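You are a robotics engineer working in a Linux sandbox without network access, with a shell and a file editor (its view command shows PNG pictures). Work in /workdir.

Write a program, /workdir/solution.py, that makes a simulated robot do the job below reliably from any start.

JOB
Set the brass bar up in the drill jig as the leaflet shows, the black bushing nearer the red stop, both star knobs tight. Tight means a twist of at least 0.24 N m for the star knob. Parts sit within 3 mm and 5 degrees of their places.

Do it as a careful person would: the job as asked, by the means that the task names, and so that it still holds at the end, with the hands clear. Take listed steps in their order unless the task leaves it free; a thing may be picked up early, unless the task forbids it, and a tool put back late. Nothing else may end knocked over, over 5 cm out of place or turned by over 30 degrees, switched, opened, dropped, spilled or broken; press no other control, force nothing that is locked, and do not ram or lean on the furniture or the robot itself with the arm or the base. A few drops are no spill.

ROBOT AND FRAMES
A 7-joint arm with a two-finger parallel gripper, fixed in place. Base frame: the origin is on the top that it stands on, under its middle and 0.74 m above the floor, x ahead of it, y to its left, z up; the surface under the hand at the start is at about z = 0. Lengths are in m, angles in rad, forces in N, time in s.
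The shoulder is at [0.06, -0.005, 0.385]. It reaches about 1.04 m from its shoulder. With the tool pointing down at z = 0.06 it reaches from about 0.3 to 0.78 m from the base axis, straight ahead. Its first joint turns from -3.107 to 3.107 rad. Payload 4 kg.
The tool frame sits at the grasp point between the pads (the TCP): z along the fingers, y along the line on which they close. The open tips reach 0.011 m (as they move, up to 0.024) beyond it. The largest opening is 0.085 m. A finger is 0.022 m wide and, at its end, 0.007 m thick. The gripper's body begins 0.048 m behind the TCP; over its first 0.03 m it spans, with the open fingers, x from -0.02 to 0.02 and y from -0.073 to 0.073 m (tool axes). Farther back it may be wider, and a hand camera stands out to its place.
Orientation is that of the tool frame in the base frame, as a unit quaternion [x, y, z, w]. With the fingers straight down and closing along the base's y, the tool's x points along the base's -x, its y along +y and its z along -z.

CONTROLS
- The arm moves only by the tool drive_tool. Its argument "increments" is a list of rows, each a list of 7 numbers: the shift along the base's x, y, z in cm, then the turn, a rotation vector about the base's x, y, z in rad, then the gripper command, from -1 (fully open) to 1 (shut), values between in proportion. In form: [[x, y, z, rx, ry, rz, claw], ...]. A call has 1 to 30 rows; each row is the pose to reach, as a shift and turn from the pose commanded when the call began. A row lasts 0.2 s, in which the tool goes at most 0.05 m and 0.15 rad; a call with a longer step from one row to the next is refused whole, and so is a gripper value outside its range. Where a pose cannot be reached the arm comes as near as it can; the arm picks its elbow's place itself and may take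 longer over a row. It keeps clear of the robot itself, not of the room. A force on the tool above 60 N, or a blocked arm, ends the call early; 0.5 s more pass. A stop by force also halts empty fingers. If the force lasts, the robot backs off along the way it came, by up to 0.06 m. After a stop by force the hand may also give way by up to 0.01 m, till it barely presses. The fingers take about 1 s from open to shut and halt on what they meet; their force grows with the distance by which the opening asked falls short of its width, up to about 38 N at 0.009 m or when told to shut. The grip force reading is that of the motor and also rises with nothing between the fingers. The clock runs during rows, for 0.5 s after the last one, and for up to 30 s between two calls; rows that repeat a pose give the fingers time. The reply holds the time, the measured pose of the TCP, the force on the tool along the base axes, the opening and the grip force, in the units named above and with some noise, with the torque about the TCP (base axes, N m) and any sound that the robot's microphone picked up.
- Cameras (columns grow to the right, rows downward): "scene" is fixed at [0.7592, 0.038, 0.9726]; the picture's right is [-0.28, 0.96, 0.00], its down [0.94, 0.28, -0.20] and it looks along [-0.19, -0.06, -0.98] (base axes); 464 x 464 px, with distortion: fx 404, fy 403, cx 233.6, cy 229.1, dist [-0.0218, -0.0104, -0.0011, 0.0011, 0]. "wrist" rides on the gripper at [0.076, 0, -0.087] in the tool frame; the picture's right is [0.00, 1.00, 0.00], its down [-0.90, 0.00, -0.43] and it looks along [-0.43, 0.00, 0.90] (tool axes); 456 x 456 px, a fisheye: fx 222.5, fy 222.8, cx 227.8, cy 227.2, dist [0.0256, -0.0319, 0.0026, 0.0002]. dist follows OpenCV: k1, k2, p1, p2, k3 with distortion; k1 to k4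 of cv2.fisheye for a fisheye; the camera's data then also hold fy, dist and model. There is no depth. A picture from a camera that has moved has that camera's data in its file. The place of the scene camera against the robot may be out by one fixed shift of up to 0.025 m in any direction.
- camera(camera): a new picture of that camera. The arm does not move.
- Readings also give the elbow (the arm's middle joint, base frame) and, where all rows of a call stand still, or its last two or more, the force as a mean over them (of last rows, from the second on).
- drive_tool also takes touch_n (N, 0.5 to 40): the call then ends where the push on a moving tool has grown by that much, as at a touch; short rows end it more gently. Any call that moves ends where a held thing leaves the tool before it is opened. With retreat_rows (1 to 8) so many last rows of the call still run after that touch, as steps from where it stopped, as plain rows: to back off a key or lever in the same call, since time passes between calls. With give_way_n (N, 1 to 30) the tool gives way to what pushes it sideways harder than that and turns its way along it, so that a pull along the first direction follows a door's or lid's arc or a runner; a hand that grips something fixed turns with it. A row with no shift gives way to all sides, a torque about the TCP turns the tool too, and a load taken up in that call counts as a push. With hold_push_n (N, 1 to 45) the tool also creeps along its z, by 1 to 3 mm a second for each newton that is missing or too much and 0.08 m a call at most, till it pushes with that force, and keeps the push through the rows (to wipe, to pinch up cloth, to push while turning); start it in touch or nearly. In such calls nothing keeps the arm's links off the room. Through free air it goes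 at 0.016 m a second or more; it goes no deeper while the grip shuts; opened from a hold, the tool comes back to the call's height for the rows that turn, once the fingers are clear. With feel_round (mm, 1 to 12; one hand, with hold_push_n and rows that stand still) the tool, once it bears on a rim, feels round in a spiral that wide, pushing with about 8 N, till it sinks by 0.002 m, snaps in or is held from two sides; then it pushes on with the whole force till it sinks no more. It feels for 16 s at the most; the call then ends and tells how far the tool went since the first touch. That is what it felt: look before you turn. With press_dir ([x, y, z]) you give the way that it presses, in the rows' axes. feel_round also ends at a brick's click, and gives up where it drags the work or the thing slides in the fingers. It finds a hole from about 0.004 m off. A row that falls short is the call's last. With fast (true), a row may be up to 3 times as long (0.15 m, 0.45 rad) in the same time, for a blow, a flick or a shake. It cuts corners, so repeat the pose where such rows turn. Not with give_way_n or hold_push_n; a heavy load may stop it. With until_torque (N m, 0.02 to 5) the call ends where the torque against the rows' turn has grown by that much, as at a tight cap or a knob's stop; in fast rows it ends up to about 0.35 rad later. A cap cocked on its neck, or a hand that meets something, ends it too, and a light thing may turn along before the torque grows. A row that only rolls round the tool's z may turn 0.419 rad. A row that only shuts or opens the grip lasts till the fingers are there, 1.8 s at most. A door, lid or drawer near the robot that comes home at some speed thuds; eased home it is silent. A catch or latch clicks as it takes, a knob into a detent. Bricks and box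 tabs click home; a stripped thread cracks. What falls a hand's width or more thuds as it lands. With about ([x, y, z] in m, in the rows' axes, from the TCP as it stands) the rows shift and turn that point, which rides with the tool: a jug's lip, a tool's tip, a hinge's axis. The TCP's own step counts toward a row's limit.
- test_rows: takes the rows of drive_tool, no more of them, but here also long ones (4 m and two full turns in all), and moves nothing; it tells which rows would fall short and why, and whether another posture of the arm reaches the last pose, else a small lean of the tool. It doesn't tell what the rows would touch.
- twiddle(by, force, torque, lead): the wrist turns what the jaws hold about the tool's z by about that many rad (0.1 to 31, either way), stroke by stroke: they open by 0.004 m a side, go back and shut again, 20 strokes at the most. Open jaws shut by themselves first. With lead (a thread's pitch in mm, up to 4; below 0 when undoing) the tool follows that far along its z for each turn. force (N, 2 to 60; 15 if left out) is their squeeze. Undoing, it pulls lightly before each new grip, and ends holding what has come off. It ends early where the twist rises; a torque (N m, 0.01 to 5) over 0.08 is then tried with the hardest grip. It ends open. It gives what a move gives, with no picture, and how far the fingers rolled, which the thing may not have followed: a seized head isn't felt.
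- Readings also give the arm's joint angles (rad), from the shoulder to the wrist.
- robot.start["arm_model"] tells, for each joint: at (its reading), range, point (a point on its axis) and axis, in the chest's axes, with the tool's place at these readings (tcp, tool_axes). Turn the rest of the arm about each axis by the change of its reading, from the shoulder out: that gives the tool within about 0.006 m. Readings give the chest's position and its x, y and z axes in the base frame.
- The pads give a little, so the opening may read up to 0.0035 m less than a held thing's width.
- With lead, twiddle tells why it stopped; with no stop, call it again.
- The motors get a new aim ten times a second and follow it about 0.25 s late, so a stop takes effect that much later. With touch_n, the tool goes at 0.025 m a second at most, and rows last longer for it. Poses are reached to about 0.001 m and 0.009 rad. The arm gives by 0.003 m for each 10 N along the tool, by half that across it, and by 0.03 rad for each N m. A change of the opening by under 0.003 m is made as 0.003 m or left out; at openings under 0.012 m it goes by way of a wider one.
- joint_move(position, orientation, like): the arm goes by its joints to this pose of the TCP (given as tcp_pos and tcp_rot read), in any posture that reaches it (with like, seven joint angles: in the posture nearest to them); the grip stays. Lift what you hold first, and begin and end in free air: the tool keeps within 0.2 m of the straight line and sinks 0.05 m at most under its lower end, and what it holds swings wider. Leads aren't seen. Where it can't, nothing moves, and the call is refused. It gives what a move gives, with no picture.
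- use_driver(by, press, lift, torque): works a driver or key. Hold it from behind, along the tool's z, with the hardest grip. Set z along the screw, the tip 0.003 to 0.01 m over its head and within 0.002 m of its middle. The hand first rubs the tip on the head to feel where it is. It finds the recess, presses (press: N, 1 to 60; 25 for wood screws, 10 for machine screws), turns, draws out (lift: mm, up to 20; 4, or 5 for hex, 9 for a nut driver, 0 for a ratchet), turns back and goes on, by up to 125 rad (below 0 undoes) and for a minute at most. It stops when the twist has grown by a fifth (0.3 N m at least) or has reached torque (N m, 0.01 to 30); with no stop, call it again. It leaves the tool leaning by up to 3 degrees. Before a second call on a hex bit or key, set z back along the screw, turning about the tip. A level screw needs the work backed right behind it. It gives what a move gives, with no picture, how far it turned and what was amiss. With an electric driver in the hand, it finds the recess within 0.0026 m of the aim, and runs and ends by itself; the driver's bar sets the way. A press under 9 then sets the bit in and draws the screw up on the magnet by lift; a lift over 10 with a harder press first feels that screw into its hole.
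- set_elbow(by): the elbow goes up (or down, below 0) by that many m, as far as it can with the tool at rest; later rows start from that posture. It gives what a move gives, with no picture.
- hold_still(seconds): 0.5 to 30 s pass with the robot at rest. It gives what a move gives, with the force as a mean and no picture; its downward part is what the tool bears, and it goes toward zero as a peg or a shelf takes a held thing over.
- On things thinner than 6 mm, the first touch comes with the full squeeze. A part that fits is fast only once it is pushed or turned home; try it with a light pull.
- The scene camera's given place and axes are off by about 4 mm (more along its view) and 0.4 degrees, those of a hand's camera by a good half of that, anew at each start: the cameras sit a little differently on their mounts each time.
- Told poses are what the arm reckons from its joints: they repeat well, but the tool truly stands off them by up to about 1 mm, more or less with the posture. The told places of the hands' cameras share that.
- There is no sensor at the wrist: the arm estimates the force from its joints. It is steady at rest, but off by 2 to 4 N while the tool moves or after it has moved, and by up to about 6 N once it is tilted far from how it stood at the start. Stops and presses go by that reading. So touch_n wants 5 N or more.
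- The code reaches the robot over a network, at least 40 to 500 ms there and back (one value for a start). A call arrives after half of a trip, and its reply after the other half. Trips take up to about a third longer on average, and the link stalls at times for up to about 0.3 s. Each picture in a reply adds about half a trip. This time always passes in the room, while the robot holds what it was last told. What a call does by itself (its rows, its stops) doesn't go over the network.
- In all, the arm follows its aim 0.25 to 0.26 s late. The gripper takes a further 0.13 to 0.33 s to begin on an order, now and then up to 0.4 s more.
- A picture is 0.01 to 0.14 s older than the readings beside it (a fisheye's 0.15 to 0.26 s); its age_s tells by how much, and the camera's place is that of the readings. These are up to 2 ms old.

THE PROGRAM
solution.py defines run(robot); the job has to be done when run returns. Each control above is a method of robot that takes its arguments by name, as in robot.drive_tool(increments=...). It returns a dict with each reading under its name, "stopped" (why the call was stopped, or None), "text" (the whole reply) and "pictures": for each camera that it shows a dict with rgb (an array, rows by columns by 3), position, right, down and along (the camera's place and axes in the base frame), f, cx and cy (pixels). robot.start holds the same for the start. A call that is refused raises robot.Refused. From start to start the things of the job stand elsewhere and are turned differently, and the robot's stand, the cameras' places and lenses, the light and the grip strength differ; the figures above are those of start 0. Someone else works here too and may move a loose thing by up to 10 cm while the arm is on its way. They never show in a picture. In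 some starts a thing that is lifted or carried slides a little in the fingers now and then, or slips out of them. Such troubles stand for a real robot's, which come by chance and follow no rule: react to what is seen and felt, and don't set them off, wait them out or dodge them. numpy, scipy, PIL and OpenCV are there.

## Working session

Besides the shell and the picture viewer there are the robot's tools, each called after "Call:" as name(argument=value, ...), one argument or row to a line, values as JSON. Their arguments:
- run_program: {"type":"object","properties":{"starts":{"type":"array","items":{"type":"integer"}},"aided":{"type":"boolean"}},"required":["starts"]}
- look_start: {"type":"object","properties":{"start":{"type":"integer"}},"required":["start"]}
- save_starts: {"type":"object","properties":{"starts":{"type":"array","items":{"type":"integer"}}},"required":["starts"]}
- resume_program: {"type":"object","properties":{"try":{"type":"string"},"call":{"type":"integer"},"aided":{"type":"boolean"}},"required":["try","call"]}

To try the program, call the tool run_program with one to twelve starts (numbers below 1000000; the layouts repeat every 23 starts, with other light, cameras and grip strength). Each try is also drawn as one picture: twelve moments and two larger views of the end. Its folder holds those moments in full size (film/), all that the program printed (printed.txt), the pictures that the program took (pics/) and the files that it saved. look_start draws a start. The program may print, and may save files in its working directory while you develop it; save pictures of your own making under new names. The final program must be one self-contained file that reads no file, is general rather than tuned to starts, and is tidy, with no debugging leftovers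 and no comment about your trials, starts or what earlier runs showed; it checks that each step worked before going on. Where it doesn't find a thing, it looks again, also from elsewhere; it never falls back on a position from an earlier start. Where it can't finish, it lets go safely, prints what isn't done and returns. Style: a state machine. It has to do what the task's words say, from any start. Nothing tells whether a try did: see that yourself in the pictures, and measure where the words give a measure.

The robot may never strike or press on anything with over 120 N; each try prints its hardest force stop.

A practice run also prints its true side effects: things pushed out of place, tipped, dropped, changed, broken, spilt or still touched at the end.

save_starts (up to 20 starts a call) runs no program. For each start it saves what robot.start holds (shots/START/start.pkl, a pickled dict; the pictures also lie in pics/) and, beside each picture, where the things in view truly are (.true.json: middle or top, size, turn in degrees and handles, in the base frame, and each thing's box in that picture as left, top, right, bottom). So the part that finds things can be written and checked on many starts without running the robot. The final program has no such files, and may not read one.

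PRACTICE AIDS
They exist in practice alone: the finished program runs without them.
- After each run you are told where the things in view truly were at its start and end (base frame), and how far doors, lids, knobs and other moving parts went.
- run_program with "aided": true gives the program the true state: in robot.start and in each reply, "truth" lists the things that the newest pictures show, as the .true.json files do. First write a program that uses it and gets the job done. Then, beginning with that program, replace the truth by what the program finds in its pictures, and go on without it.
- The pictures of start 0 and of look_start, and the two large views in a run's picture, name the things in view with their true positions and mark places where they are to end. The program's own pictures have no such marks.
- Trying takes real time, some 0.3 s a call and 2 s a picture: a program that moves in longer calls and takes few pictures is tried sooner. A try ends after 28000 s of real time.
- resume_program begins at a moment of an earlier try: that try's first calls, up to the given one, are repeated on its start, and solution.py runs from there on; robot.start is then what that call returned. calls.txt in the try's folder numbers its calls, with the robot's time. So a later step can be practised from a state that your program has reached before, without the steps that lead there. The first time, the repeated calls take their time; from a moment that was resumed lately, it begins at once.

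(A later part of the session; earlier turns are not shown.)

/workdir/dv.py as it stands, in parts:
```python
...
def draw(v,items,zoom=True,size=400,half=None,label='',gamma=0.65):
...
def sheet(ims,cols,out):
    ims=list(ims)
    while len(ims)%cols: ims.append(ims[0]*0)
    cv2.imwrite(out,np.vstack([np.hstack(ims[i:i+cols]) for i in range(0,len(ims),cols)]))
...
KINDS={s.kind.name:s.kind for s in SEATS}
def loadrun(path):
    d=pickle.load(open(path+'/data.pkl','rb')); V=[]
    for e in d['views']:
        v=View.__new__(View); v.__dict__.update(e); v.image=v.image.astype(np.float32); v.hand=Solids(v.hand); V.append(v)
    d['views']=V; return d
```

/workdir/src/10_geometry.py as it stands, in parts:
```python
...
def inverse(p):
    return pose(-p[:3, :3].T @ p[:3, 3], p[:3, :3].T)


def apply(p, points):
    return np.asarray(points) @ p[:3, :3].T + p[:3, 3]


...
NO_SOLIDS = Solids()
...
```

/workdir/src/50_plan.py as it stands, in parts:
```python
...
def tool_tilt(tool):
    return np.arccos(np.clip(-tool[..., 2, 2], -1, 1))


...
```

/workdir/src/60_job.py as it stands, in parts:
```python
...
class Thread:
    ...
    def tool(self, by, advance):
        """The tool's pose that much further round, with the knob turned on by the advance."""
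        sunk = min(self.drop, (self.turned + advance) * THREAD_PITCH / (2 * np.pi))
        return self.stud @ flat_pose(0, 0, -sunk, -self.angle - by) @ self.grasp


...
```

```bash
cd /workdir; cat src/40_arm.py src/50_plan.py; cat dv.py slides.py
```

```text
# ---------------------------------------------------------------- the arm and the hand

FULL_OPENING = 0.085
CAMERA_MOUNT = pose((0.076, 0, -0.0866), np.array([[0, -0.9031, -0.4294],
                                                   [1, 0, 0],
                                                   [0, -0.4294, 0.9031]]))


def fingertip(opening):
    """How far the fingertips reach beyond the TCP; their links swing forward as they close."""
    return np.sqrt(0.057 ** 2 - (opening / 2 - 0.006) ** 2) - 0.0328


def slab_points(outline, half_x, spacing):
    """Points along a (y, z) outline in mm, repeated across the width in x."""
    outline = np.array(outline, float)
    rim = np.vstack([np.linspace(a, b, int(np.linalg.norm(b - a) / spacing) + 2)[:-1]
                     for a, b in zip(outline, np.roll(outline, -1, axis=0))])
    across = np.linspace(-half_x, half_x, int(2 * half_x / spacing) + 2)
    return np.vstack([np.c_[np.full(len(rim), x), rim] for x in across])


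def box_points(x0, x1, half_y, z0, z1):
    outline = [(-half_y, z0), (half_y, z0), (half_y, z1), (-half_y, z1)]
    return slab_points(outline, (x1 - x0) / 2, 16) + ((x0 + x1) / 2, 0, 0)


HAND_BODY = MM * np.vstack(
    [slab_points([(-20, -48), (20, -48), (43, -80), (43, -103), (-43, -103), (-43, -80)], 21, 15),
     box_points(-58, -33, 19, -126, -85),           # connector
     box_points(65, 90, 17, -122, -85),             # camera
     box_points(90, 103, 17, -118, -94),
     box_points(35, 85, 47, -178, -136)]            # vision module
    + [circle(12) * 39 + (0, 0, z) for z in range(-103, -260, -22)])


def finger_outlines(opening):
    """(y, z) outlines in mm and half widths of one finger's pad, backing and links."""
    y, tip = opening / 2 / MM, fingertip(opening) / MM
    knuckle = np.interp(opening, (0, 0.05, FULL_OPENING), (-68, -80, -94))
    return [([(y, tip), (y + 7, tip), (y + 7, tip - 38), (y, tip - 38)], 11),
            ([(y + 7, tip - 6), (y + 13, tip - 10), (y + 14, tip - 38), (y + 7, tip - 38)], 8),
            ([(y + 2, tip - 38), (y + 15, tip - 37), (y + 34, tip - 45),
              (66 + y / 4, knuckle), (13, -85)], 18)]


def hand_points(opening):
    finger = np.vstack([slab_points(outline, half, 9) for outline, half in finger_outlines(opening)])
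    return np.vstack([finger * MM, finger * (MM, -MM, MM), HAND_BODY])


def hand_solids(opening):
    """The fingers and the palm, slightly enlarged, as they stand in the wrist camera's way."""
    y, tip = opening / 2 / MM, fingertip(opening) / MM
    shape = Shape().box(-23, 23, -45, 45, -100, -46, edges=False)
    for side in (-1, 1):
        shape.box(-12, 12, *sorted((side * (y - 0.3), side * (y + 15))), tip - 40, tip + 1, False)
        shape.box(-21, 21, *sorted((side * (y - 0.3), side * (y + 38))), -100, tip - 36, False)
    return shape.body


def hand_pose(position, along, camera_side):
    """A tool pose from the fingers' direction and the side that the camera is to be on."""
    z = unit(along)
    y = unit(np.cross(z, camera_side))
    return pose(position, np.c_[np.cross(y, z), y, z])


class Kinematics:
    """Forward and inverse kinematics from the arm's own description."""

    LOW = np.array([-2.85, -2.0, -2.85, 0.25, -2.85, -1.9, -2.87])
    HIGH = np.array([2.85, 2.0, 2.85, 2.46, 2.85, 1.9, 2.87])
    POSTURE_WEIGHT = np.array([0.05, 0.05, 1.0, 0.05, 0.5, 0.05, 0.02])

    def __init__(self, start):
        model = start["arm_model"]
        chest = pose(start["chest position"], np.array(start["chest axes"]).T)
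        self.zero = np.array(model["at"])
        self.points = apply(chest, model["point"])
        self.axes = unit(np.array(model["axis"]) @ chest[:3, :3].T)
        self.tool = chest @ pose(model["tcp"], turn(turn_vector(np.array(model["tool_axes"]).T)))
        self.wrist = apply(inverse(self.tool), self.points[5])

    def forward(self, joints):
        """The tool's pose, and a point and the axis of each joint."""
        link, points, axes = np.eye(4), np.zeros((7, 3)), np.zeros((7, 3))
        for i, angle in enumerate(joints - self.zero):
            points[i], axes[i] = apply(link, self.points[i]), link[:3, :3] @ self.axes[i]
            rotation = turn(self.axes[i] * angle)
            link = link @ pose(self.points[i] - rotation @ self.points[i], rotation)
        return link @ self.tool, points, axes

    def in_reach(self, target):
        wrist = target[..., :3, :3] @ self.wrist + target[..., :3, 3]
        stretch = np.linalg.norm(wrist - self.points[1], axis=-1)
        return (stretch > 0.255) & (stretch < 0.728)

    def solve(self, target, near=None):
        """Joint angles for a tool pose, elbow up or else close to the given ones; or None."""
        if not self.in_reach(target):
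            return None
        if near is None:
            wrist = apply(target, self.wrist) - self.points[1]
            near = np.array([np.arctan2(wrist[1], wrist[0]), 0.7, 0, 1.6, 0, 0.8, 0])
            camera_side = self.forward(near)[0][:3, :3].T @ target[:3, 0]
            near[6] = -np.arctan2(camera_side[1], camera_side[0])
        joints = np.array(near)
        for _ in range(40):
            tool, points, axes = self.forward(joints)
            error = difference(target, tool) * (1, 1, 1, 0.3, 0.3, 0.3)
            jacobian = np.vstack([np.cross(axes, tool[:3, 3] - points).T, 0.3 * axes.T])
            beyond = np.clip(joints, self.LOW + 0.05, self.HIGH - 0.05) - joints
            weight = 1e-5 * (self.POSTURE_WEIGHT + 50.0 * (beyond != 0))
            pull = 1e-5 * (self.POSTURE_WEIGHT * (near - joints) + 50.0 * beyond)
            step = np.linalg.solve(jacobian.T @ jacobian + np.diag(weight + 1e-5),
                                   jacobian.T @ error + pull)
            joints = joints + step * min(1.0, 0.4 / (np.abs(step).max() + 1e-9))
            if np.abs(step).max() < 0.01 and np.linalg.norm(error) < 0.001:
                inside = (joints > self.LOW).all() and (joints < self.HIGH).all()
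                return joints if inside else None
        return None

    def link_points(self, joints):
        """The tool's pose, and points along the upper arm, the forearm and the wrist."""
        tool, points, _ = self.forward(joints)
        wrist = apply(tool, (0, 0, -0.25))
        return tool, np.vstack([np.linspace(points[2], points[3], 4),
                                np.linspace(points[3], points[5], 8), wrist])


class Trouble(Exception):
    """A step did not go as planned; the state machine decides what follows."""


class Arm:
    """The robot's controls, with its last readings and the pose last asked of it."""

    def __init__(self, robot):
        self.robot = robot
        self.kinematics = Kinematics(robot.start)
        self.claw = -1.0
        self.read(robot.start)

    def read(self, reply, aim=None):
        self.pose = pose(reply["tcp_pos"], Rotation.from_quat(reply["tcp_rot"]).as_matrix())
        self.joints = np.array(reply["joint angles"])
        self.opening = reply["gripper_width"]
        self.force = np.array(reply.get("mean force", reply["wrist_force"]))
        self.stopped = reply["stopped"]
        self.reply = reply
        lost = aim is None or self.stopped or np.linalg.norm((aim - self.pose)[:3, 3]) > 0.008
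        self.aim = self.pose if lost else aim

    def drive(self, steps, **options):
        rows = [[*(100 * step[:3]), *step[3:], self.claw] for step in steps]
        reply = self.robot.drive_tool(increments=np.array(rows).tolist(), **options)
        self.read(reply, nudged(self.aim, steps[-1]))

    def move(self, target, stride=0.02, **options):
        """A straight move. The stride is the length of a row."""
        step = difference(target, self.aim)
        count = max(np.linalg.norm(step[:3]) / stride, np.linalg.norm(step[3:]) / 0.1)
        count = min(int(count) + 1, 29)
        self.drive([step * min(1, (i + 1) / count) for i in range(count + 1)], **options)

    def sweep(self, path, angle, stride, **options):
        """Follows poses round an axis, given as a function of the angle. Tells how far it got."""
        angles = [*np.linspace(0, angle, int(angle / stride) + 2)[1:], angle]
        self.drive([difference(path(by), self.aim) for by in angles], **options)
        return np.linalg.norm(difference(self.aim, path(0))[3:])

    def rest(self):
        self.read(self.robot.hold_still(seconds=0.5), self.aim)

    def set_opening(self, opening):
        self.claw = float(np.clip(1 - 2 * opening / FULL_OPENING, -1, 1))
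        self.drive(np.zeros((3, 6)))

    def swing(self, joints, target=None):
        """A move by the joints, in two halves if the robot will not make it in one."""
        target = self.kinematics.forward(joints)[0] if target is None else target
        try:
            self.read(self.robot.joint_move(
                position=target[:3, 3].tolist(), like=joints.tolist(),
                orientation=Rotation.from_matrix(target[:3, :3]).as_quat().tolist()), target)
        except self.robot.Refused as refusal:
            if np.abs(joints - self.joints).max() < 0.3:
                raise Trouble(f"the arm refuses a move: {refusal}") from None
            self.swing((joints + self.joints) / 2)
            if not self.stopped:
                self.swing(joints, target)


class Room:
    """Clearances and routes for the arm among solids, for one opening and one held thing."""

    LINK_RADIUS = 0.06

    def __init__(self, kinematics, solids, opening, load=None):
        self.kinematics = kinematics
        self.solids, self.all_solids = solids, solids + STAND
        self.points = hand_points(opening)
        if load is not None:
            self.points = np.vstack([self.points, load])

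    def gap(self, tool):
        """The least distance between the hand and anything else."""
        return self.all_solids.gap(apply(tool, self.points))

    def arm_gap(self, joints):
        tool, links = self.kinematics.link_points(joints)
        return min(self.gap(tool), self.solids.gap(links) - self.LINK_RADIUS)

    def posture(self, tool, margin, near=None):
        """Joint angles that hold the tool there with this much room, or None."""
        if not self.kinematics.in_reach(tool) or self.gap(tool) < margin:
            return None
        joints = self.kinematics.solve(tool, near)
        return joints if joints is not None and self.arm_gap(joints) >= margin else None

    def free_turn(self, path, joints):
        """How far the hand can follow a path of poses, given as a function of an angle."""
        angle = 0.0
        while angle < 2.65 and (joints := self.posture(path(angle + 0.1), 0, joints)) is not None:
            angle += 0.1
        return angle

    def is_free(self, a, b, margin):
        share, length = 0.0, np.abs(b - a) @ (0.9, 0.9, 0.6, 0.65, 0.35, 0.35, 0.12) + 1e-6
        while share < 1:
            gap = self.arm_gap(a + share * (b - a))
            if gap < margin:
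                return False
            share += max(gap, 0.006) / length
        return True

    def ways_out(self, joints):
        """Postures to pass on leaving or reaching the given one: raised, or drawn back."""
        tool = self.kinematics.forward(joints)[0]
        outward = unit(tool[:3, 3] * (1, 1, 0)) * np.sign(0.5 - np.linalg.norm(tool[:2, 3]))
        yield []
        for rise in (0.03, 0.07, 0.13, 0.22):
            for way in (EZ, -tool[:3, 2], EZ + 0.6 * outward):
                raised = self.kinematics.solve(shifted(tool, rise * way), joints)
                if raised is not None:
                    yield [raised]

    def route(self, start, goal):
        """A list of postures that leads from start to goal through free air, or None."""
        ends = [min(0.02, 0.7 * self.arm_gap(joints) - 0.001) for joints in (start, goal)]
        if self.is_free(start, goal, 0.02) or (
                np.abs(goal - start).max() < 0.5 and self.is_free(start, goal, min(ends))):
            return [goal]
        exits, entries = ([way for way in self.ways_out(joints)
                           if not way or self.is_free(joints, way[0], margin)]
                          for joints, margin in zip((start, goal), ends))
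        pairs = sorted((i + j, i, j) for i in range(len(exits)) for j in range(len(entries)))
        for detour in (False, True):
            for _, i, j in pairs:
                a, b = (exits[i] or [start])[0], (entries[j] or [goal])[0]
                stops = [a, b]
                if detour:
                    stops.insert(1, np.array([(a[0] + b[0]) / 2, 0.4, 0, 1.6, 0, 1.0, (a[6] + b[6]) / 2]))
                if all(self.is_free(p, q, 0.02) for p, q in zip(stops, stops[1:])):
                    return exits[i] + stops[1:-1] + entries[j] + [goal]
        return None


# ---------------------------------------------------------------- planning views and grasps

APPROACH = 0.045        # length of the straight move down to a part
LEAST_GAP = 1 * MM
STEEPEST = 1.15         # rad that the hand may lean
PAD_HALF_WIDTH, PAD_LENGTH = 11, 24


def tool_tilt(tool):
    return np.arccos(np.clip(-tool[..., 2, 2], -1, 1))


def wrist_roll(tool):
    """The angle from the direction away from the arm's base to the camera's side of the hand."""
    x, y = (tool[..., :2, 3] - 0.3 * tool[..., :2, 2]).T
    closing_x, closing_y = tool[..., :2, 1].T
    return np.arctan2(closing_x * x + closing_y * y, closing_x * y - closing_y * x)


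def vantages(target, distance, earlier, roll, firmly):
    """Tool poses that show the target from another side than the earlier eyes, the best first.
    They keep near the given roll of the wrist, the more so the larger `firmly` is."""
    leans = [np.zeros(3)] + [tilt * axis for tilt in (0.3, 0.6) for axis in circle(6)]
    sights = unit(np.array([(0, 0.1, 1), (0.45, -0.1, 1), (-0.45, -0.1, 1), (0, -0.45, 1)]))
    options = []
    for side in circle(12):
        for lean in leans:
            tool = pose(target, turn(lean) @ hand_pose(target, -EZ, side)[:3, :3])
            camera = tool @ CAMERA_MOUNT
            effort = firmly * abs(wrist_roll(tool) - roll) + 0.4 * tool_tilt(tool)
            for back in -sights @ camera[:3, :3].T:
                cost = effort + 3 * (angle_between(back, EZ) - min(0.5, 0.1 / distance)) ** 2
                cost += sum(3 * max(0, 0.75 - angle_between(back, eye - target)) for eye in earlier)
                options += [(cost + 2 * (far - 1), tool, target + far * distance * back - camera[:3, 3])
                            for far in (1, 1.25, 1.55, 2)]
    options.sort(key=lambda option: option[0])
    return (shifted(tool, by) for _, tool, by in options)


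@dataclass(eq=False)
class Grip:
    """A way to hold a part: the tool's pose in the part's frame."""
    tool: np.ndarray
    width: float
    cost: float = 0.0
    is_firm: bool = True    # a pinch with the very tips is only good for moving a part aside


def grips(kind):
    """The ways to pinch a kind of part, leaving out those that its symmetries give."""
    found = []
    for hold in kind.holds:
        frame = flat_pose(*np.array(hold.middle) * MM, hold.yaw)
        across, along = (np.linspace(-half, half, 9) for half in hold.half_size)
        patch = np.stack(np.meshgrid(across, [0], along), axis=-1).reshape(-1, 3)
        reaches = [reach for reach in (9, 6.5, 4.5, 3.5, 2, 0.5, -1, -3) if reach <= hold.deepest]
        for pitch, aside, reach in product(range(-180, 180, 5), (0, -5, 5), reaches):
            rotation = turn(np.radians(pitch) * EY) @ np.diag([-1.0, 1.0, -1.0])
            x, _, z = (patch @ rotation).T
            share = np.mean((np.abs(x - aside) < PAD_HALF_WIDTH + 0.1)
                            & (z < reach) & (z > reach - PAD_LENGTH))
            is_firm = reach >= 3 or np.ptp(z) >= 3
            if share >= 0.4 or not is_firm and not aside:
                tcp = np.array([aside * MM, 0, reach * MM - fingertip(hold.width * MM)])
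                cost = (hold.cost + 2 * (1 - share * is_firm) ** 2 + 0.06 * abs(aside)
                        + 0.02 * (hold.deepest - reach) + 0.02 * (pitch % 10))
                found.append(Grip(frame @ pose(rotation @ tcp, rotation), hold.width * MM, cost, is_firm))
    return found


@dataclass
class Landing:
    """The hand at a part that is taken or left, with the way there."""
    tool: np.ndarray
    opening: float
    hover: np.ndarray
    cost: float
    joints: np.ndarray = None       # at the hover


@dataclass
class Goal:
    """Where a part may be left, how far straight down it goes there, and the hand's most tilt."""
    place: np.ndarray
    rise: float = 0.025
    steepest: float = STEEPEST
    seat: Seat = None


@dataclass
class Plan:
    grip: Grip
    taking: Landing
    leaving: Landing
    goal: Goal
    cost: float


class GraspPlanner:
    """Chooses one grip that works both where a part lies and where it is to go."""

    def __init__(self, kinematics, solids):
        self.kinematics, self.solids = kinematics, solids
        self.rooms = {}

    def room(self, opening):
        if opening not in self.rooms:
            self.rooms[opening] = Room(self.kinematics, self.solids, opening)
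        return self.rooms[opening]

    def landing(self, tool, width, rise, ways):
        """A landing at this tool pose if the hand has room there and on one of the ways."""
        if self.room(width).gap(tool) < LEAST_GAP:
            return None
        found = []
        for spare, penalty in ((0.018, 0), (0.010, 0.15), (0.006, 0.4)):
            room = self.room(width + spare)
            if room.gap(tool) < LEAST_GAP:
                continue
            for way in ways:
                gaps = [room.gap(shifted(tool, way * up)) for up in np.linspace(0.005, rise, 4)]
                hover = shifted(tool, way * rise)
                if min(gaps) >= LEAST_GAP and self.kinematics.in_reach(hover):
                    squeeze = 0.06 * max(0, 5 - min(gaps) / MM) ** 2 + 0.03 * max(0, 20 - gaps[-1] / MM)
                    found.append(Landing(tool, width + spare, hover, penalty + squeeze))
                    if squeeze == 0:
                        return min(found, key=lambda landing: landing.cost)
        return min(found, key=lambda landing: landing.cost, default=None)

    def is_reachable(self, landing):
        room = self.room(landing.opening)
        landing.joints = room.posture(landing.hover, LEAST_GAP)
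        return (landing.joints is not None
                and room.posture(landing.tool, LEAST_GAP, landing.joints) is not None)

    def options(self, place, symmetries, grip, roll, steepest):
        """The tool poses of one grip on a part at that place, and a first guess at their cost."""
        tools = place @ symmetries @ grip.tool
        tools = tools[(tool_tilt(tools) < steepest) & (np.abs(tools[:, 2, 1]) < 0.52)
                      & self.kinematics.in_reach(tools)]
        costs = 0.8 * tool_tilt(tools) ** 2 + 3 * tools[:, 2, 1] ** 2
        costs += 0.05 * np.abs(wrist_roll(tools) - roll)
        return tools[costs.argsort()], np.sort(costs)

    def best_landing(self, options, width, rise, ways):
        """The cheapest of these tool poses that the arm can reach, with its whole cost."""
        best = None
        for tool, cost in zip(*options):
            if best and cost >= best.cost - 0.05:
                break
            landing = self.landing(tool, width, rise, ways(tool))
            if landing and (not best or cost + landing.cost < best.cost) and self.is_reachable(landing):
                landing.cost += cost
                best = landing
        return best

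    def leaving(self, kind, grip, goal, roll):
        """The best landing that leaves a held part at the goal."""
        options = self.options(goal.place, kind.symmetries, grip, roll, goal.steepest)
        return self.best_landing(options, grip.width, goal.rise, lambda tool: [EZ])

    def plan(self, part, goals, grips, roll, limit):
        """The cheapest plan under the limit that brings the part to one of the goals, or None."""
        kind, ranked = part.kind, []
        for grip in grips:
            takes = self.options(part.place, kind.symmetries, grip, roll, STEEPEST)
            for goal in goals if len(takes[1]) else []:
                leaves = self.options(goal.place, kind.symmetries, grip, 0, goal.steepest)
                if len(leaves[1]):
                    ranked.append((grip.cost + takes[1][0] + leaves[1][0], grip, takes, goal))
        best, takings = None, {}
        for least, grip, takes, goal in sorted(ranked, key=lambda entry: entry[0]):
            if least >= limit:
                break
            if grip not in takings:
                takings[grip] = self.best_landing(takes, grip.width, APPROACH,
                                                  lambda tool: [-tool[:3, 2], EZ])
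            taking = takings[grip]
            leaving = taking and self.leaving(kind, grip, goal, 0)
            cost = grip.cost + taking.cost + leaving.cost if leaving else np.inf
            if cost < limit:
                best, limit = Plan(grip, taking, leaving, goal, cost), cost - 0.2
        return best


GRIPS = {kind: grips(kind) for kind in {seat.kind for seat in SEATS}}
import time,glob,pickle,sys,os,json
for f in sorted(glob.glob('/workdir/src/[0-9]*.py')): exec(compile(open(f).read(),f,'exec'))
np.set_printoptions(precision=2,suppress=True,linewidth=170)
def mkview(e,corr=np.eye(4)): return View(e['pic'],corr,hand_solids(e.get('opening',0.085)).at(e['tool']))
def draw(v,items,zoom=True,size=400,half=None,label='',gamma=0.65):
    pts=[v.project(v.outline(s,p,o)[0]) for s,p,o in items]; allp=np.vstack(pts) if pts else np.zeros((0,2))
    if zoom and len(allp):
        lo,hi=allp.min(0),allp.max(0); m=(lo+hi)/2; h=half or (hi-lo).max()/2+8
    else: m=np.array([228,228.]); h=228
    k=size/2/h; M=np.array([[k,0,size/2-k*m[0]],[0,k,size/2-k*m[1]]])
    im=cv2.warpAffine(np.clip(v.image[:,:,::-1],0,255).astype(np.float32),M,(size,size),flags=cv2.INTER_CUBIC); im=(255*(np.clip(im,0,255)/255.)**gamma).astype(np.uint8)
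    cols=[(0,255,0),(255,0,255),(0,255,255),(255,255,0),(0,0,255)]
    for i,p in enumerate(pts):
        for u in p@M[:,:2].T+M[:,2]:
            x,y=int(round(u[0])),int(round(u[1]))
            if 0<=x<size-1 and 0<=y<size-1: im[y:y+2,x:x+2]=cols[i%5]
    cv2.putText(im,label,(3,14),0,0.45,(0,255,255),1); return im
def sheet(ims,cols,out):
    ims=list(ims)
    while len(ims)%cols: ims.append(ims[0]*0)
    cv2.imwrite(out,np.vstack([np.hstack(ims[i:i+cols]) for i in range(0,len(ims),cols)]))
def fmt(p): return '%s %s'%(np.round(p[:3,3]*1000,1),np.round(np.degrees(turn_vector(p[:3,:3])),1))
KINDS={s.kind.name:s.kind for s in SEATS}
def loadrun(path):
    d=pickle.load(open(path+'/data.pkl','rb')); V=[]
    for e in d['views']:
        v=View.__new__(View); v.__dict__.update(e); v.image=v.image.astype(np.float32); v.hand=Solids(v.hand); V.append(v)
    d['views']=V; return d
import re,sys,glob,numpy as np
for f in sys.argv[1:]:
    seat=''; n=0; fs=0
    for l in open(f+'/log.txt'):
        if '==' in l: seat=l.split('==')[1].strip()
        if ': held' in l:
            m=re.search(r'T\[(.*?)\]/(\d+)',l); n+=1
            if not m: continue
            o=np.array(m[1].split(),float)
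            if np.linalg.norm(o)>2.6: print(f[-8:],seat,l.strip()[:200])
            elif 'SLID' in l: fs+=1
        if 'left the tool' in l or 'slipped' in l: print(f[-8:],seat,l.strip()[:100])
    print(f,n,'false slides',fs)
```

```bash
cd /workdir; export OMP_NUM_THREADS=1 OPENBLAS_NUM_THREADS=1; python slides.py runs/016_start*; grep -h -E "TROUBLE|END" runs/016_start{0,1,4,6}/log.txt | cut -c1-150; nproc
```

```text
runs/016_start0 27 false slides 6
6_start1 brass bar 163|369 lift: lift 0.0 [ 0.3 -0.9 -1.6] stopped in row 5: the held thing left the tool; the commande
6_start1 brass bar 163|369 lift: TROUBLE a move was stopped: stopped in row 5: the held thing left the tool; the comman
runs/016_start1 29 false slides 14
runs/016_start2 6 false slides 0
runs/016_start4 33 false slides 11
6_start5 vee block by the red stop 80|195 align: held [-0.3  0.2 -0.  -0.6  0.5  0.9] 0.39 free [-1.3 -0.1  2.1 -3.  15.5  7.1] 0.4 0.044 T[1.5 0.7 2.2]/2 SLID
6_start5 vee block by the red stop 95|237 align: held [ 0.2  0.6  0.1  0.6 -0.5 -0.3] 0.27 free [-0.4 -0.2  5.  -1.4 41.7  2.8] 0.38 0.044 T[ 2.  -0.5  4.9]/4 SLID
6_start5 vee block by the red stop 98|241 align: held [ 0.3 -0.3  0.1  0.1 -0.4 -0.6] 0.35 free [-0.5 -1.1  4.  -1.1 34.1  3.5] 0.44 0.044 T[ 2.5 -0.1  4.4]/4 SLID
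6_start5 vee block by the red stop 110|286 align: held [ 0.3 -0.1  0.1  0.1 -0.4 -0.5] 0.3 free [-1.1 -0.8  4.4 -2.2 31.4  3.2] 0.37 0.044 T[2.7 0.5 4.8]/4 SLID
6_start5 vee block by the red stop 113|289 align: held [ 0.3  0.1  0.1 -0.4 -0.3 -0.1] 0.34 free [-0.9 -0.7  4.  -2.5 36.   5. ] 0.42 0.044 T[2.1 1.1 4. ]/4 SLID
6_start5 vee block by the red stop 126|324 set_down: held [ 0.1 -0.2  0.  -0.3 -0.   0.4] 0.3 free [-1.7 -1.   4.5 -2.6 39.4  4.6] 0.37 0.044 T[2.2 1.1 4.5]/4 SLID
runs/016_start5 26 false slides 3
runs/016_start6 29 false slides 7
535|1096 finish: END [] cpu 139
163|369 lift: TROUBLE a move was stopped: stopped in row 5: the held thing left the tool; the commanded pose is now the measured one
584|1309 finish: END [] cpu 166
442|884 pick: TROUBLE the star knob has moved
455|907 pick: TROUBLE the star knob has moved
467|928 pick: TROUBLE the star knob has moved
718|1373 finish: END [] cpu 177
565|1258 finish: END [] cpu 144
1
```

```bash
cd /workdir; grep -h ": hover" runs/016_start*/log.txt | awk '{print $NF}' | sort -n | tr '\n' ' '; echo; sed -n '/== stop pin/,$p' runs/016_start2/log.txt | head -30 | cut -c1-220
```

```text
0.0 0.0 0.0 0.0 0.0 0.0 0.0 0.0 0.0 0.0 0.0 0.0 0.0 0.0 0.0 0.13 0.14 0.15 0.22 0.24 0.25 0.25 0.26 0.26 0.27 0.27 0.27 0.29 0.29 0.3 0.31 0.32 0.32 0.32 0.32 0.33 0.33 0.33 0.34 0.34 0.34 0.35 0.36 0.36 0.37 0.37 0.37 0.37 0.37 0.38 0.39 0.39 0.4 0.4 0.41 0.42 0.43 0.43 0.46 0.46 0.47 0.47 0.49 0.5 0.55 0.58 0.67 0.67 0.69 0.71 
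121|289 choose: == stop pin
130|301 inspect: standing pin 0.25 0.1 T[-0.4 -0.2 -0.6]/0
130|301 inspect: found []
130|301 inspect: home? 338.7 0.0 0.0
130|301 plan_grasp: plan 0.23 direct open 0.028 tilts [0.1 0.1] grip [ 0.   0.  65.7] [  0. 180.   0.]
136|311 pick: hover [ 0.2  0.3  0.   0.   0.  -0. ] 0.15
136|311 pick: TROUBLE the stop pin has moved
143|323 inspect: standing pin 0.26 0.1 T[-0.4 -0.2 -0.6]/0
143|323 inspect: found []
143|323 inspect: home? 338.7 0.0 0.0
143|323 plan_grasp: plan 0.22 direct open 0.028 tilts [0.1 0.1] grip [ 0.   0.  65.7] [  0. 180.   0.]
147|340 pick: hover [-0.1 -0.1 -0.  -0.   0.  -0. ] 0.13
147|340 pick: TROUBLE the stop pin has moved
156|353 inspect: standing pin 0.2 0.08 T[-0.4  0.  -0.6]/0
156|353 inspect: inspect stop pin [394.7  82.7   5.4] [-0.4  0.8 -0.1] 0.23 0.09 T[-0.4 -0.1 -1.2]/0
156|353 inspect: gone
156|353 inspect: found []
163|382 search: found []
170|396 search: found []
176|407 search_jig: jig [ 0.  -0.4 -0.  -0.1 -0.   0.2] 0.42
176|407 search_jig: on jig 0.43 0.26 [28.2 48.1 27.3] [-2.2 94.9  2.3] T[-216.2 -264.    -9.4]/0
183|427 inspect: inspect stop pin [14.3 49.9 25.1] [ 0.2 90.3 -0. ] 0.48 0.25 T[-226.2 -273.2   -9.3]/0
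183|427 inspect: found []
183|427 inspect: home? 57.6 89.7 0.0
183|427 plan_grasp: plan 2.62 [ -80.  -208.     4.7] [-69.2  69.2  69.2] open 0.02 tilts [0.3 0. ] grip [-46.    0.   27.2] [ 0. 90.  0.]
188|453 pick: hover [ 0.1 -0.4  0.  -0.   0.  -1.9] 0.36
189|456 pick: at grasp [-0.2 -0.1 -0.3 -2.8 -2.9 -1.2] None [-1.8 -0.9  2.3]
190|457 pick: closed 0.0 22.8 [-1.8 -0.9  2.3]
192|461 pick: TROUBLE the fingers did not close on the stop pin
200|476 inspect: inspect vee block [28.6 55.2 14.2] [ 71.1  71.4 -68.1] 0.42 0.14 T[-40.1  16.3 -27.8]/0
```

```bash
cd /workdir; export OMP_NUM_THREADS=1 OPENBLAS_NUM_THREADS=1; sed -n '/== gold/,$p' runs/016_start5/log.txt | head -12 | cut -c1-220; grep -B4 -A0 "has moved" runs/016_start4/log.txt | cut -c1-220
cat > h1.py <<'E'
from dv import *
ims=[]
for run,calls in (('016_start2',(136,147)),('016_start4',(442,455,467)),('016_start5',None)):
    d=loadrun('runs/'+run)
    if calls is None: calls=[int(l.split('|')[0]) for l in d['lines'] if 'has moved' in l][:1]
    for v in d['views']:
        if v.call in calls:
            items=[(KINDS[n].shape,p,NO_SOLIDS) for n,p,s in v.parts if s is None]
            ims.append(draw(v,items,zoom=False,size=456,label='%s %d'%(run,v.call)))
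sheet(ims,3,'o.png')
E
python h1.py
```

```text
320|672 choose: == gold bushing
327|684 inspect: inspect gold drill bushing [470.2  -5.7   0. ] [  0.   -0.1 -43.8] 0.31 0.33 T[ 0.2 -0.8 -0.6]/0
327|684 inspect: found []
327|684 inspect: home? 460.3 0.1 0.0
327|684 plan_grasp: plan 0.67 direct open 0.038 tilts [0.  0.1] grip [ 0.   0.  35.6] [  0. 180.   0.]
331|692 pick: hover [0. 0. 0. 0. 0. 0.] 0.0
331|692 pick: TROUBLE the gold drill bushing has moved
339|703 inspect: inspect gold drill bushing [469.9  -5.7   0. ] [  0.   -0.1 -44. ] 0.29 0.31 T[-0.1 -1.  -0.6]/0
339|703 inspect: found []
339|703 inspect: home? 460.0 0.1 0.0
339|703 plan_grasp: plan 0.66 direct open 0.038 tilts [0.  0.1] grip [ 0.   0.  35.6] [  0. 180.   0.]
343|711 pick: hover [0. 0. 0. 0. 0. 0.] 0.0
438|874 inspect: inspect star knob [452.   17.3  15. ] [11.8 85.9  8.3] 0.21 0.2 T[-0.4  0.1 -0.6]/90
438|874 inspect: found []
438|874 plan_grasp: plan 0.4 [ 280.  -132.6   15.3] [-69.2  69.3  69.3] open 0.05 tilts [13.4  0. ] grip [-20.    0.   18.8] [ 0. 90.  0.]
442|884 pick: hover [0. 0. 0. 0. 0. 0.] 0.0
442|884 pick: TROUBLE the star knob has moved
450|895 inspect: inspect star knob [452.4  17.   16. ] [11.4 88.7  7.6] 0.22 0.2 T[-0.3 -0.4 -0.2]/90
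450|895 inspect: found []
450|895 plan_grasp: plan 0.33 [ 280.  -132.6   15.3] [-69.2  69.3  69.3] open 0.05 tilts [16.1 10. ] grip [-19.7   0.   15.3] [ 0. 80.  0.]
455|907 pick: hover [-0.8  1.1 -0.  -0.  -0.   3.5] 0.14
455|907 pick: TROUBLE the star knob has moved
462|916 inspect: inspect star knob [452.6  17.1  16.8] [ 4.4 88.2  1.9] 0.21 0.2 T[ 0.1 -0.3  0.9]/90
462|916 inspect: found []
462|916 plan_grasp: plan 0.37 [ 300.  -212.6   15.2] [-69.2  69.3  69.3] open 0.05 tilts [4.3 0. ] grip [-20.    0.   18.8] [ 0. 90.  0.]
467|928 pick: hover [0. 0. 0. 0. 0. 0.] 0.0
467|928 pick: TROUBLE the star knob has moved
```

View /workdir/o.png

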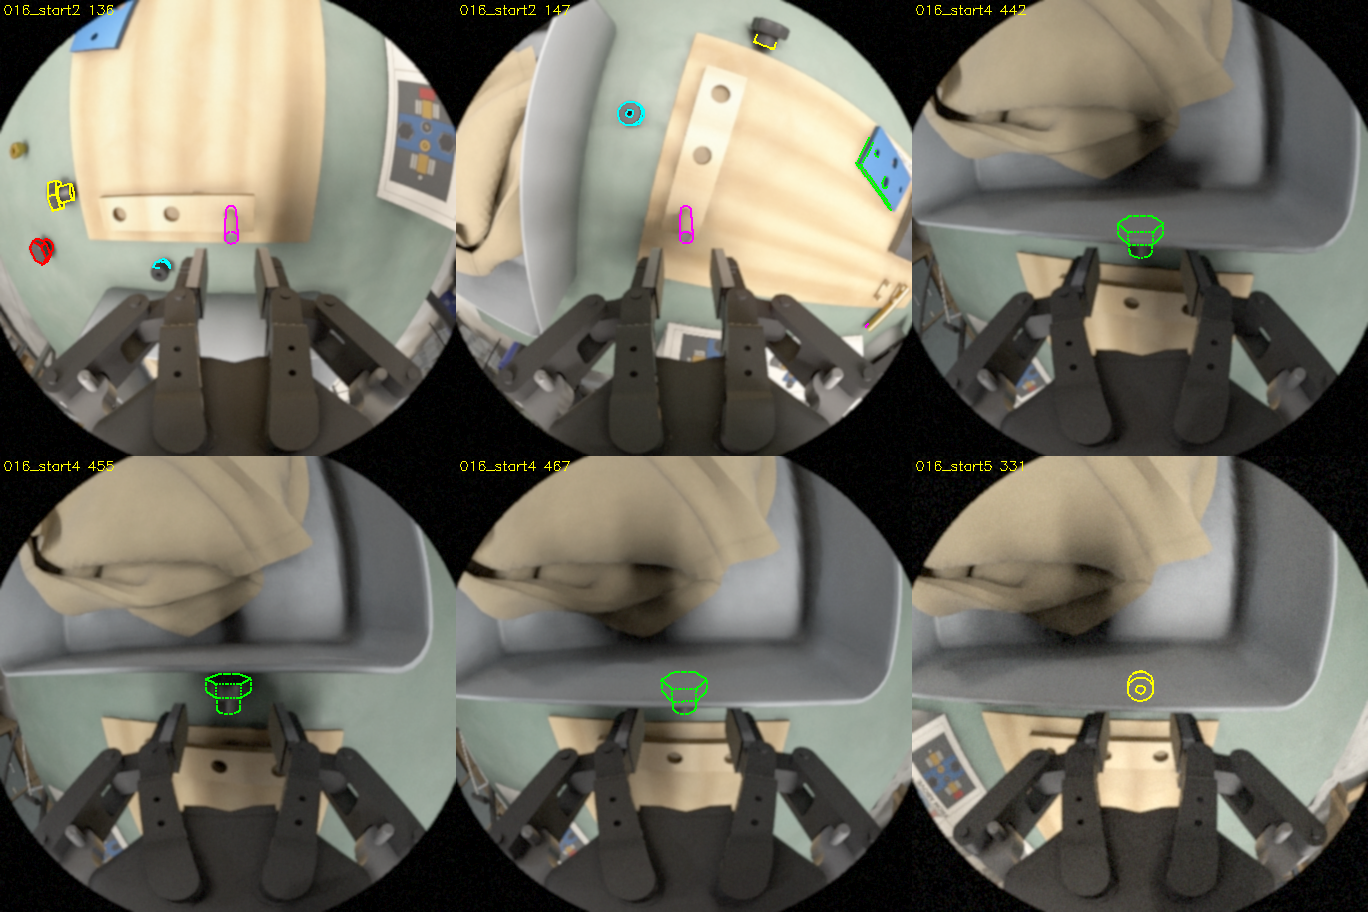

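```bash
cd /workdir; sed -n '/== vee block by the red/,/== vee block by the pin/p' runs/016_start5/log.txt | cut -c1-200; sed -n '/== brass/,/== bushing pl/p' runs/016_start1/log.txt | cut -c1-200
```

```text
53|105 choose: == vee block by the red stop
63|152 inspect: inspect vee block [-178.1   51.1    3.6] [ -5.7 -10.7  38.3] 0.41 0.4 T[ 0.4 -0.2 -0.7]/10
63|152 inspect: found []
63|152 inspect: home? 147.4 40.2 0.0
63|152 plan_grasp: plan 0.45 direct open 0.062 tilts [20.  10.1] grip [ 3.3  0.  31.6] [  -0. -170.   -0.]
69|176 pick: hover [-0.5 -0.9 -0.   0.   0.   0.8] 0.27
70|179 pick: at grasp [ 0.6  0.3 -0.1  2.7  2.4 -4.2] None [0.2 0.1 2.6]
71|181 pick: closed 0.0444 42.9 [-0.4  0.4  3.5]
72|182 lift: lift 0.0444 [-0.2  2.6 -1.3] None
75|185 lift: held [-0.4  0.2 -0.1 -0.   0.6  0.1] 0.32 free [-2.2  0.2  1.  -1.9 -5.4  5.4] 0.33 0.0444 T[-1.  -1.9 -0.7]/10 
80|195 align: held [-0.3  0.2 -0.  -0.6  0.5  0.9] 0.39 free [-1.3 -0.1  2.1 -3.  15.5  7.1] 0.4 0.044 T[1.5 0.7 2.2]/2 SLID
80|195 align: jig [ 0.3 -0.1  0.   0.   0.   1.5] 0.32
80|195 align: step [  0.    0.8 -22.4  -4.4   1.4   1. ]
83|199 align: held [ 0.2  0.   0.1 -0.5 -0.1  1.4] 0.45 free [-0.7 -0.2  2.1 -3.5  7.8  6.5] 0.45 0.044 T[1.5 0.3 2. ]/2 
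83|199 align: jig [ 0.3  0.3  0.   0.   0.  -0.5] 0.32
83|199 align: step [ 0.2  0.6 -0.1 -3.8  1.8  1.8]
85|203 insert: down [ 1.1  0.4  2.9  4.5 -3.7 -1.7] [1.7 3.4 1.1] stopped in row 9: th 0.044
86|220 insert: feel [  2.9   1.3   2.3 -29.2  38.6 -12.6] [0.2 2.1 6.7] None
88|222 insert: down [  1.4   1.    2.5 -34.1  38.8  11.1] [-2.7  0.2  1. ] stopped in row 4: th 0.044
89|230 insert: feel [  1.1   0.3   2.9 -14.2  34.   15.4] [-2.2  2.   6.6] stopped in row 3: it sank and bears again, or is held from two sides; 
91|233 insert: down [-0.2 -0.1  2.9  0.   0.   0. ] [ 0.2  1.3 -1. ] stopped in row 5: th 0.044
91|233 insert: TROUBLE the vee block does not go into its seat
95|237 align: held [ 0.2  0.6  0.1  0.6 -0.5 -0.3] 0.27 free [-0.4 -0.2  5.  -1.4 41.7  2.8] 0.38 0.044 T[ 2.  -0.5  4.9]/4 SLID
95|237 align: jig [ 0.1 -0.4  0.  -0.  -0.   0.4] 0.35
95|237 align: step [ -0.2  -0.2 -22.   -1.2  -0.1   1.8]
98|241 align: held [ 0.3 -0.3  0.1  0.1 -0.4 -0.6] 0.35 free [-0.5 -1.1  4.  -1.1 34.1  3.5] 0.44 0.044 T[ 2.5 -0.1  4.4]/4 SLID
98|241 align: jig [-0.2  0.1  0.   0.   0.  -0.2] 0.35
98|241 align: step [ 0.1 -0.4  0.5 -1.  -0.5  1. ]
100|245 insert: down [ 1.3  0.6  5.6  5.4 -4.   3.4] [ 2.5  2.1 -0.4] stopped in row 7: th 0.044
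101|259 insert: feel [  4.1   1.4   5.2 -31.3  74.3   3.8] [1.8 2.  6.7] stopped in row 3: it sank and bears again, or is held from two sides; 
103|262 insert: down [-0.1 -0.1  5.2  0.   0.   0. ] [ 0.8  0.8 -1. ] stopped in row 3: th 0.044
104|279 insert: feel [ -0.6   0.7   4.5 -15.2 -12.4  11.5] [0.1 0.7 6.3] None
106|281 insert: down [ -0.1   0.3   4.7 -14.5 -10.2   6.7] [1.6 4.6 0.5] stopped in row 4: th 0.044
106|281 insert: TROUBLE the vee block does not go into its seat
110|286 align: held [ 0.3 -0.1  0.1  0.1 -0.4 -0.5] 0.3 free [-1.1 -0.8  4.4 -2.2 31.4  3.2] 0.37 0.044 T[2.7 0.5 4.8]/4 SLID
110|286 align: jig [-0.3 -0.1  0.   0.   0.   0.1] 0.34
110|286 align: step [ -0.4  -0.3 -21.8   2.8   0.4  -2.3]
113|289 align: held [ 0.3  0.1  0.1 -0.4 -0.3 -0.1] 0.34 free [-0.9 -0.7  4.  -2.5 36.   5. ] 0.42 0.044 T[2.1 1.1 4. ]/4 SLID
113|289 align: jig [ 0.2  0.1  0.   0.   0.  -0.7] 0.35
113|289 align: step [ 0.5  0.2 -0.   3.3  0.4 -3.1]
115|292 insert: down [-0.2 -0.  12.2 -3.5 -0.5  1.3] [ 0.   1.2 -1.1] stopped in row 3: th 0.044
116|298 insert: feel [  3.    1.1   5.1 -10.   20.5   0.4] [-0.8  1.3  7.3] stopped in row 3: it sank and bears again, or is held from two sides; 
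118|300 insert: down [ 0.1  0.1  4.6 -1.9 -0.6  0.9] [ 1.   1.  -1.5] stopped in row 5: th 0.044
119|314 insert: feel [  1.2   1.    4.  -29.5  38.6  17.1] [0.7 1.6 6.5] stopped in row 3: it sank and bears again, or is held from two sides; 
121|317 insert: down [ 0.1 -0.1  4.2  0.   0.   0. ] [ 0.8  0.5 -0.8] stopped in row 5: th 0.044
121|317 insert: TROUBLE the vee block does not go into its seat
126|324 set_down: held [ 0.1 -0.2  0.  -0.3 -0.   0.4] 0.3 free [-1.7 -1.   4.5 -2.6 39.4  4.6] 0.37 0.044 T[2.2 1.1 4.5]/4 SLID
128|329 set_down: set down [-0.3 -0.3  5.1 -0.2  4.7  1.7] [-0.9  0.4 -1.1] stopped in row 6: the force on
137|341 inspect: inspect vee block [ -23.1 -199.5    0.1] [ -0.2  -0.  179.8] 0.37 0.34 T[-0.4 -0.8 -0.1]/0
137|341 inspect: found []
137|341 inspect: home? 201.8 0.3 0.0
137|341 plan_grasp: plan 0.17 direct open 0.062 tilts [0.  0.1] grip [ 0.   0.  31.9] [  0. 180.   0.]
141|352 pick: hover [ 0.2  0.2  0.  -0.1  0.1 -1.4] 0.38
142|355 pick: at grasp [-0.  -0.4  0.2  1.9  0.7  3. ] None [-0.7  1.5  1.9]
143|357 pick: closed 0.044 42.3 [-0.8  1.4  2.1]
144|359 lift: lift 0.044 [-0.8  1.7 -1.9] None
147|361 lift: held [-0.1  0.8 -0.   0.5 -0.2  0.1] 0.3 free [ -0.8   0.8  -0.2   1.3 -25.    1.1] 0.31 0.044 T[-0.  -0.8  0.6]/0 
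151|368 align: held [-0.2 -0.3 -0.1  0.  -0.3 -0. ] 0.37 free [ -0.5  -0.3  -0.2   0.5 -16.1  -0.1] 0.38 0.044 T[-0.1 -0.7  0.1]/0 
151|368 align: jig [-0.4 -0.2  0.   0.   0.  -0.1] 0.32
151|368 align: step [ -0.8  -0.1 -22.2  -1.2   0.5   5.6]
154|371 align: held [ 0.1  0.2  0.   0.1 -1.2  0. ] 0.41 free [  0.1   0.2  -0.5   0.6 -18.4   0.9] 0.41 0.044 T[ 0.4 -0.8 -0.2]/0 
154|371 align: jig [ 0.3  0.2  0.  -0.   0.   0.7] 0.33
154|371 align: step [ 0.   0.1  0.2 -0.4 -0.4  6.3]
156|376 insert: down [ 0.2 -0.2  0.   0.4  0.4  1.8] [ 0.   1.7 -0.2] stopped in row 11: t 0.044
160|381 release: jig [-0.1 -0.1  0.  -0.   0.  -1.2] 0.36
160|381 release: seated 0.47 T[-0.5 -1.1  0.1]/0
160|381 release: home? 0.5 0.8 0.0
160|381 choose: == vee block by the pin
149|326 choose: == brass bar
156|341 inspect: inspect brass bar [265.  243.4  10.2] [ 22.3  88.  -22.2] 0.49 0.53 T[-0.6 -0.1 -0.2]/131
156|341 inspect: found []
156|341 inspect: home? 386.1 28.3 0.0
156|341 plan_grasp: plan 0.99 direct open 0.038 tilts [0.  0.1] grip [60.   0.  17.6] [ -0. -90.  -0.]
160|362 pick: hover [ 0.1  0.1 -0.  -0.   0.  -0.3] 0.46
161|366 pick: at grasp [-0.  -0.2 -0.4  4.   0.5  5.7] None [-1.7 -3.2  0.2]
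162|368 pick: closed 0.0201 34.4 [ 0.1 -2.9  1. ]
163|369 lift: lift 0.0 [ 0.3 -0.9 -1.6] stopped in row 5: the held thing left the tool; the commanded pose is now the measured one
163|369 lift: TROUBLE a move was stopped: stopped in row 5: the held thing left the tool; the commanded pose is now the measured one
171|385 search: found [('brass', 0.51, 0.55, 'T[ 0.1 -0.2 -0.2]/169')]
178|396 inspect: inspect brass bar [260.3 236.3  10.2] [ 21.4  88.2 -21.3] 0.6 0.67 T[-0.2 -0.2 -0.2]/169
178|396 inspect: found []
178|396 inspect: home? 379.4 27.2 0.0
178|396 plan_grasp: plan 0.98 direct open 0.038 tilts [0.  0.1] grip [60.   0.  17.6] [ -0. -90.  -0.]
182|415 pick: hover [-0.1  0.  -0.  -0.   0.  -2. ] 0.47
183|418 pick: at grasp [ 0.1  0.2 -0.6 -2.6  3.6 -0.3] None [-0.5 -0.9  0.3]
184|420 pick: closed 0.0195 34.6 [-0.4 -1.   0.3]
185|422 lift: lift 0.0195 [ 0.8 -2.7 -4. ] None
188|425 lift: held [-0.1  0.3  0.  -0.   0.1  0.2] 0.4 free [-0.3  0.4 -1.   0.  23.5  1.5] 0.39 0.0195 T[-0.3 -0.   0.2]/168 
192|435 align: held [-0.  -0.5 -0.   0.  -0.1 -1.1] 0.38 free [-0.3 -0.6 -2.1 -0.  27.2 -2.2] 0.4 0.0195 T[0.2 0.3 0.4]/166 
192|435 align: jig [-0.1  0.1  0.   0.   0.  -0.2] 0.37
192|435 align: step [ -0.1   0.1 -22.5   1.8  -1.8   0.8]
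195|439 align: held [-0.  -0.1 -0.  -0.  -0.4  0.5] 0.4 free [   4.7   -0.2    3.4   -0.  -117.8    0.3] 0.4 0.0195 T[-0.3  0.6  0.1]/166 SLID
195|439 align: jig [-0.1  0.   0.   0.   0.  -0.6] 0.39
195|439 align: step [ 0.2 -0.2 -0.2  2.  -2.   0.7]
197|447 insert: down [-0.   0.3  0.4  0.6  0.9  1.2] [-0.3 -1.8 -1.2] stopped in row 22: t 0.0195
201|452 release: jig [ 0.1  0.1  0.   0.  -0.  -0.7] 0.42
201|452 release: seated 0.36 T[0.1 0.7 0.1]/166
201|452 release: home? 0.3 0.2 0.0
201|452 choose: == bushing plate
```

```bash
cd /workdir; export OMP_NUM_THREADS=1 OPENBLAS_NUM_THREADS=1; cat > h2.py <<'E'
from dv import *
np.set_printoptions(precision=1,suppress=True)
for run in sys.argv[1:]:
    d=loadrun(run); last=None; first=None
    for v in d['views']:
        if not v.load: last=None; continue
        k=KINDS[v.load]; m=apply(v.tool@v.held,k.middle)
        T=[t for t in v.truth if t['name']==k.name and 'centre' in t]
        if not T: continue
        t=min(T,key=lambda t:np.linalg.norm(t['centre']-m))
        c=apply(inverse(v.tool),t['centre'])*1000
        if last is not None and np.linalg.norm(c-last)>1.3: print(run[-10:],v.call,v.state,k.name,'change in tool frame',c-last,'tilt',t['tilt'],'tool tilt',np.degrees(tool_tilt(v.tool)).round(), 'g in tool',(-v.tool[2,:3]).round(2))
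        if last is None and np.linalg.norm(c-apply(v.held,k.middle)*1000)>2: print(run[-10:],v.call,v.state,k.name,'first',c-apply(v.held,k.middle)*1000)
        last=c
E
python h2.py runs/015* runs/016*
```

```text
015_start0 133 align stop pin change in tool frame [-0.6  1.1 -0.3] tilt 0 tool tilt 0.0 g in tool [-0. -0.  1.]
016_start0 421 align star knob change in tool frame [-1.2  0.2  0.5] tilt 1 tool tilt 0.0 g in tool [-0. -0.  1.]
016_start1 318 align star knob change in tool frame [-1.3 -0.6  0.8] tilt 1 tool tilt 0.0 g in tool [-0. -0.  1.]
016_start1 466 lift star knob first [ 0.4  0.2 -2.2]
016_start5 75 lift vee block first [-2.5 -0.6 -0. ]
016_start5 80 align vee block change in tool frame [0.7 0.5 2.4] tilt 2 tool tilt 10.0 g in tool [0.2 0.  1. ]
016_start5 95 align vee block change in tool frame [ 0.9 -0.2  2.9] tilt 4 tool tilt 10.0 g in tool [ 0.2 -0.   1. ]
016_start5 217 align stop pin change in tool frame [-0.1 -1.2  0.5] tilt 0 tool tilt 0.0 g in tool [-0.  0.  1.]
016_start6 420 lift star knob first [-0.7 -0.5  1.9]
016_start6 424 set_down star knob change in tool frame [ 0.4 -0.7 -1. ] tilt 1 tool tilt 50.0 g in tool [-0.8  0.   0.6]
```

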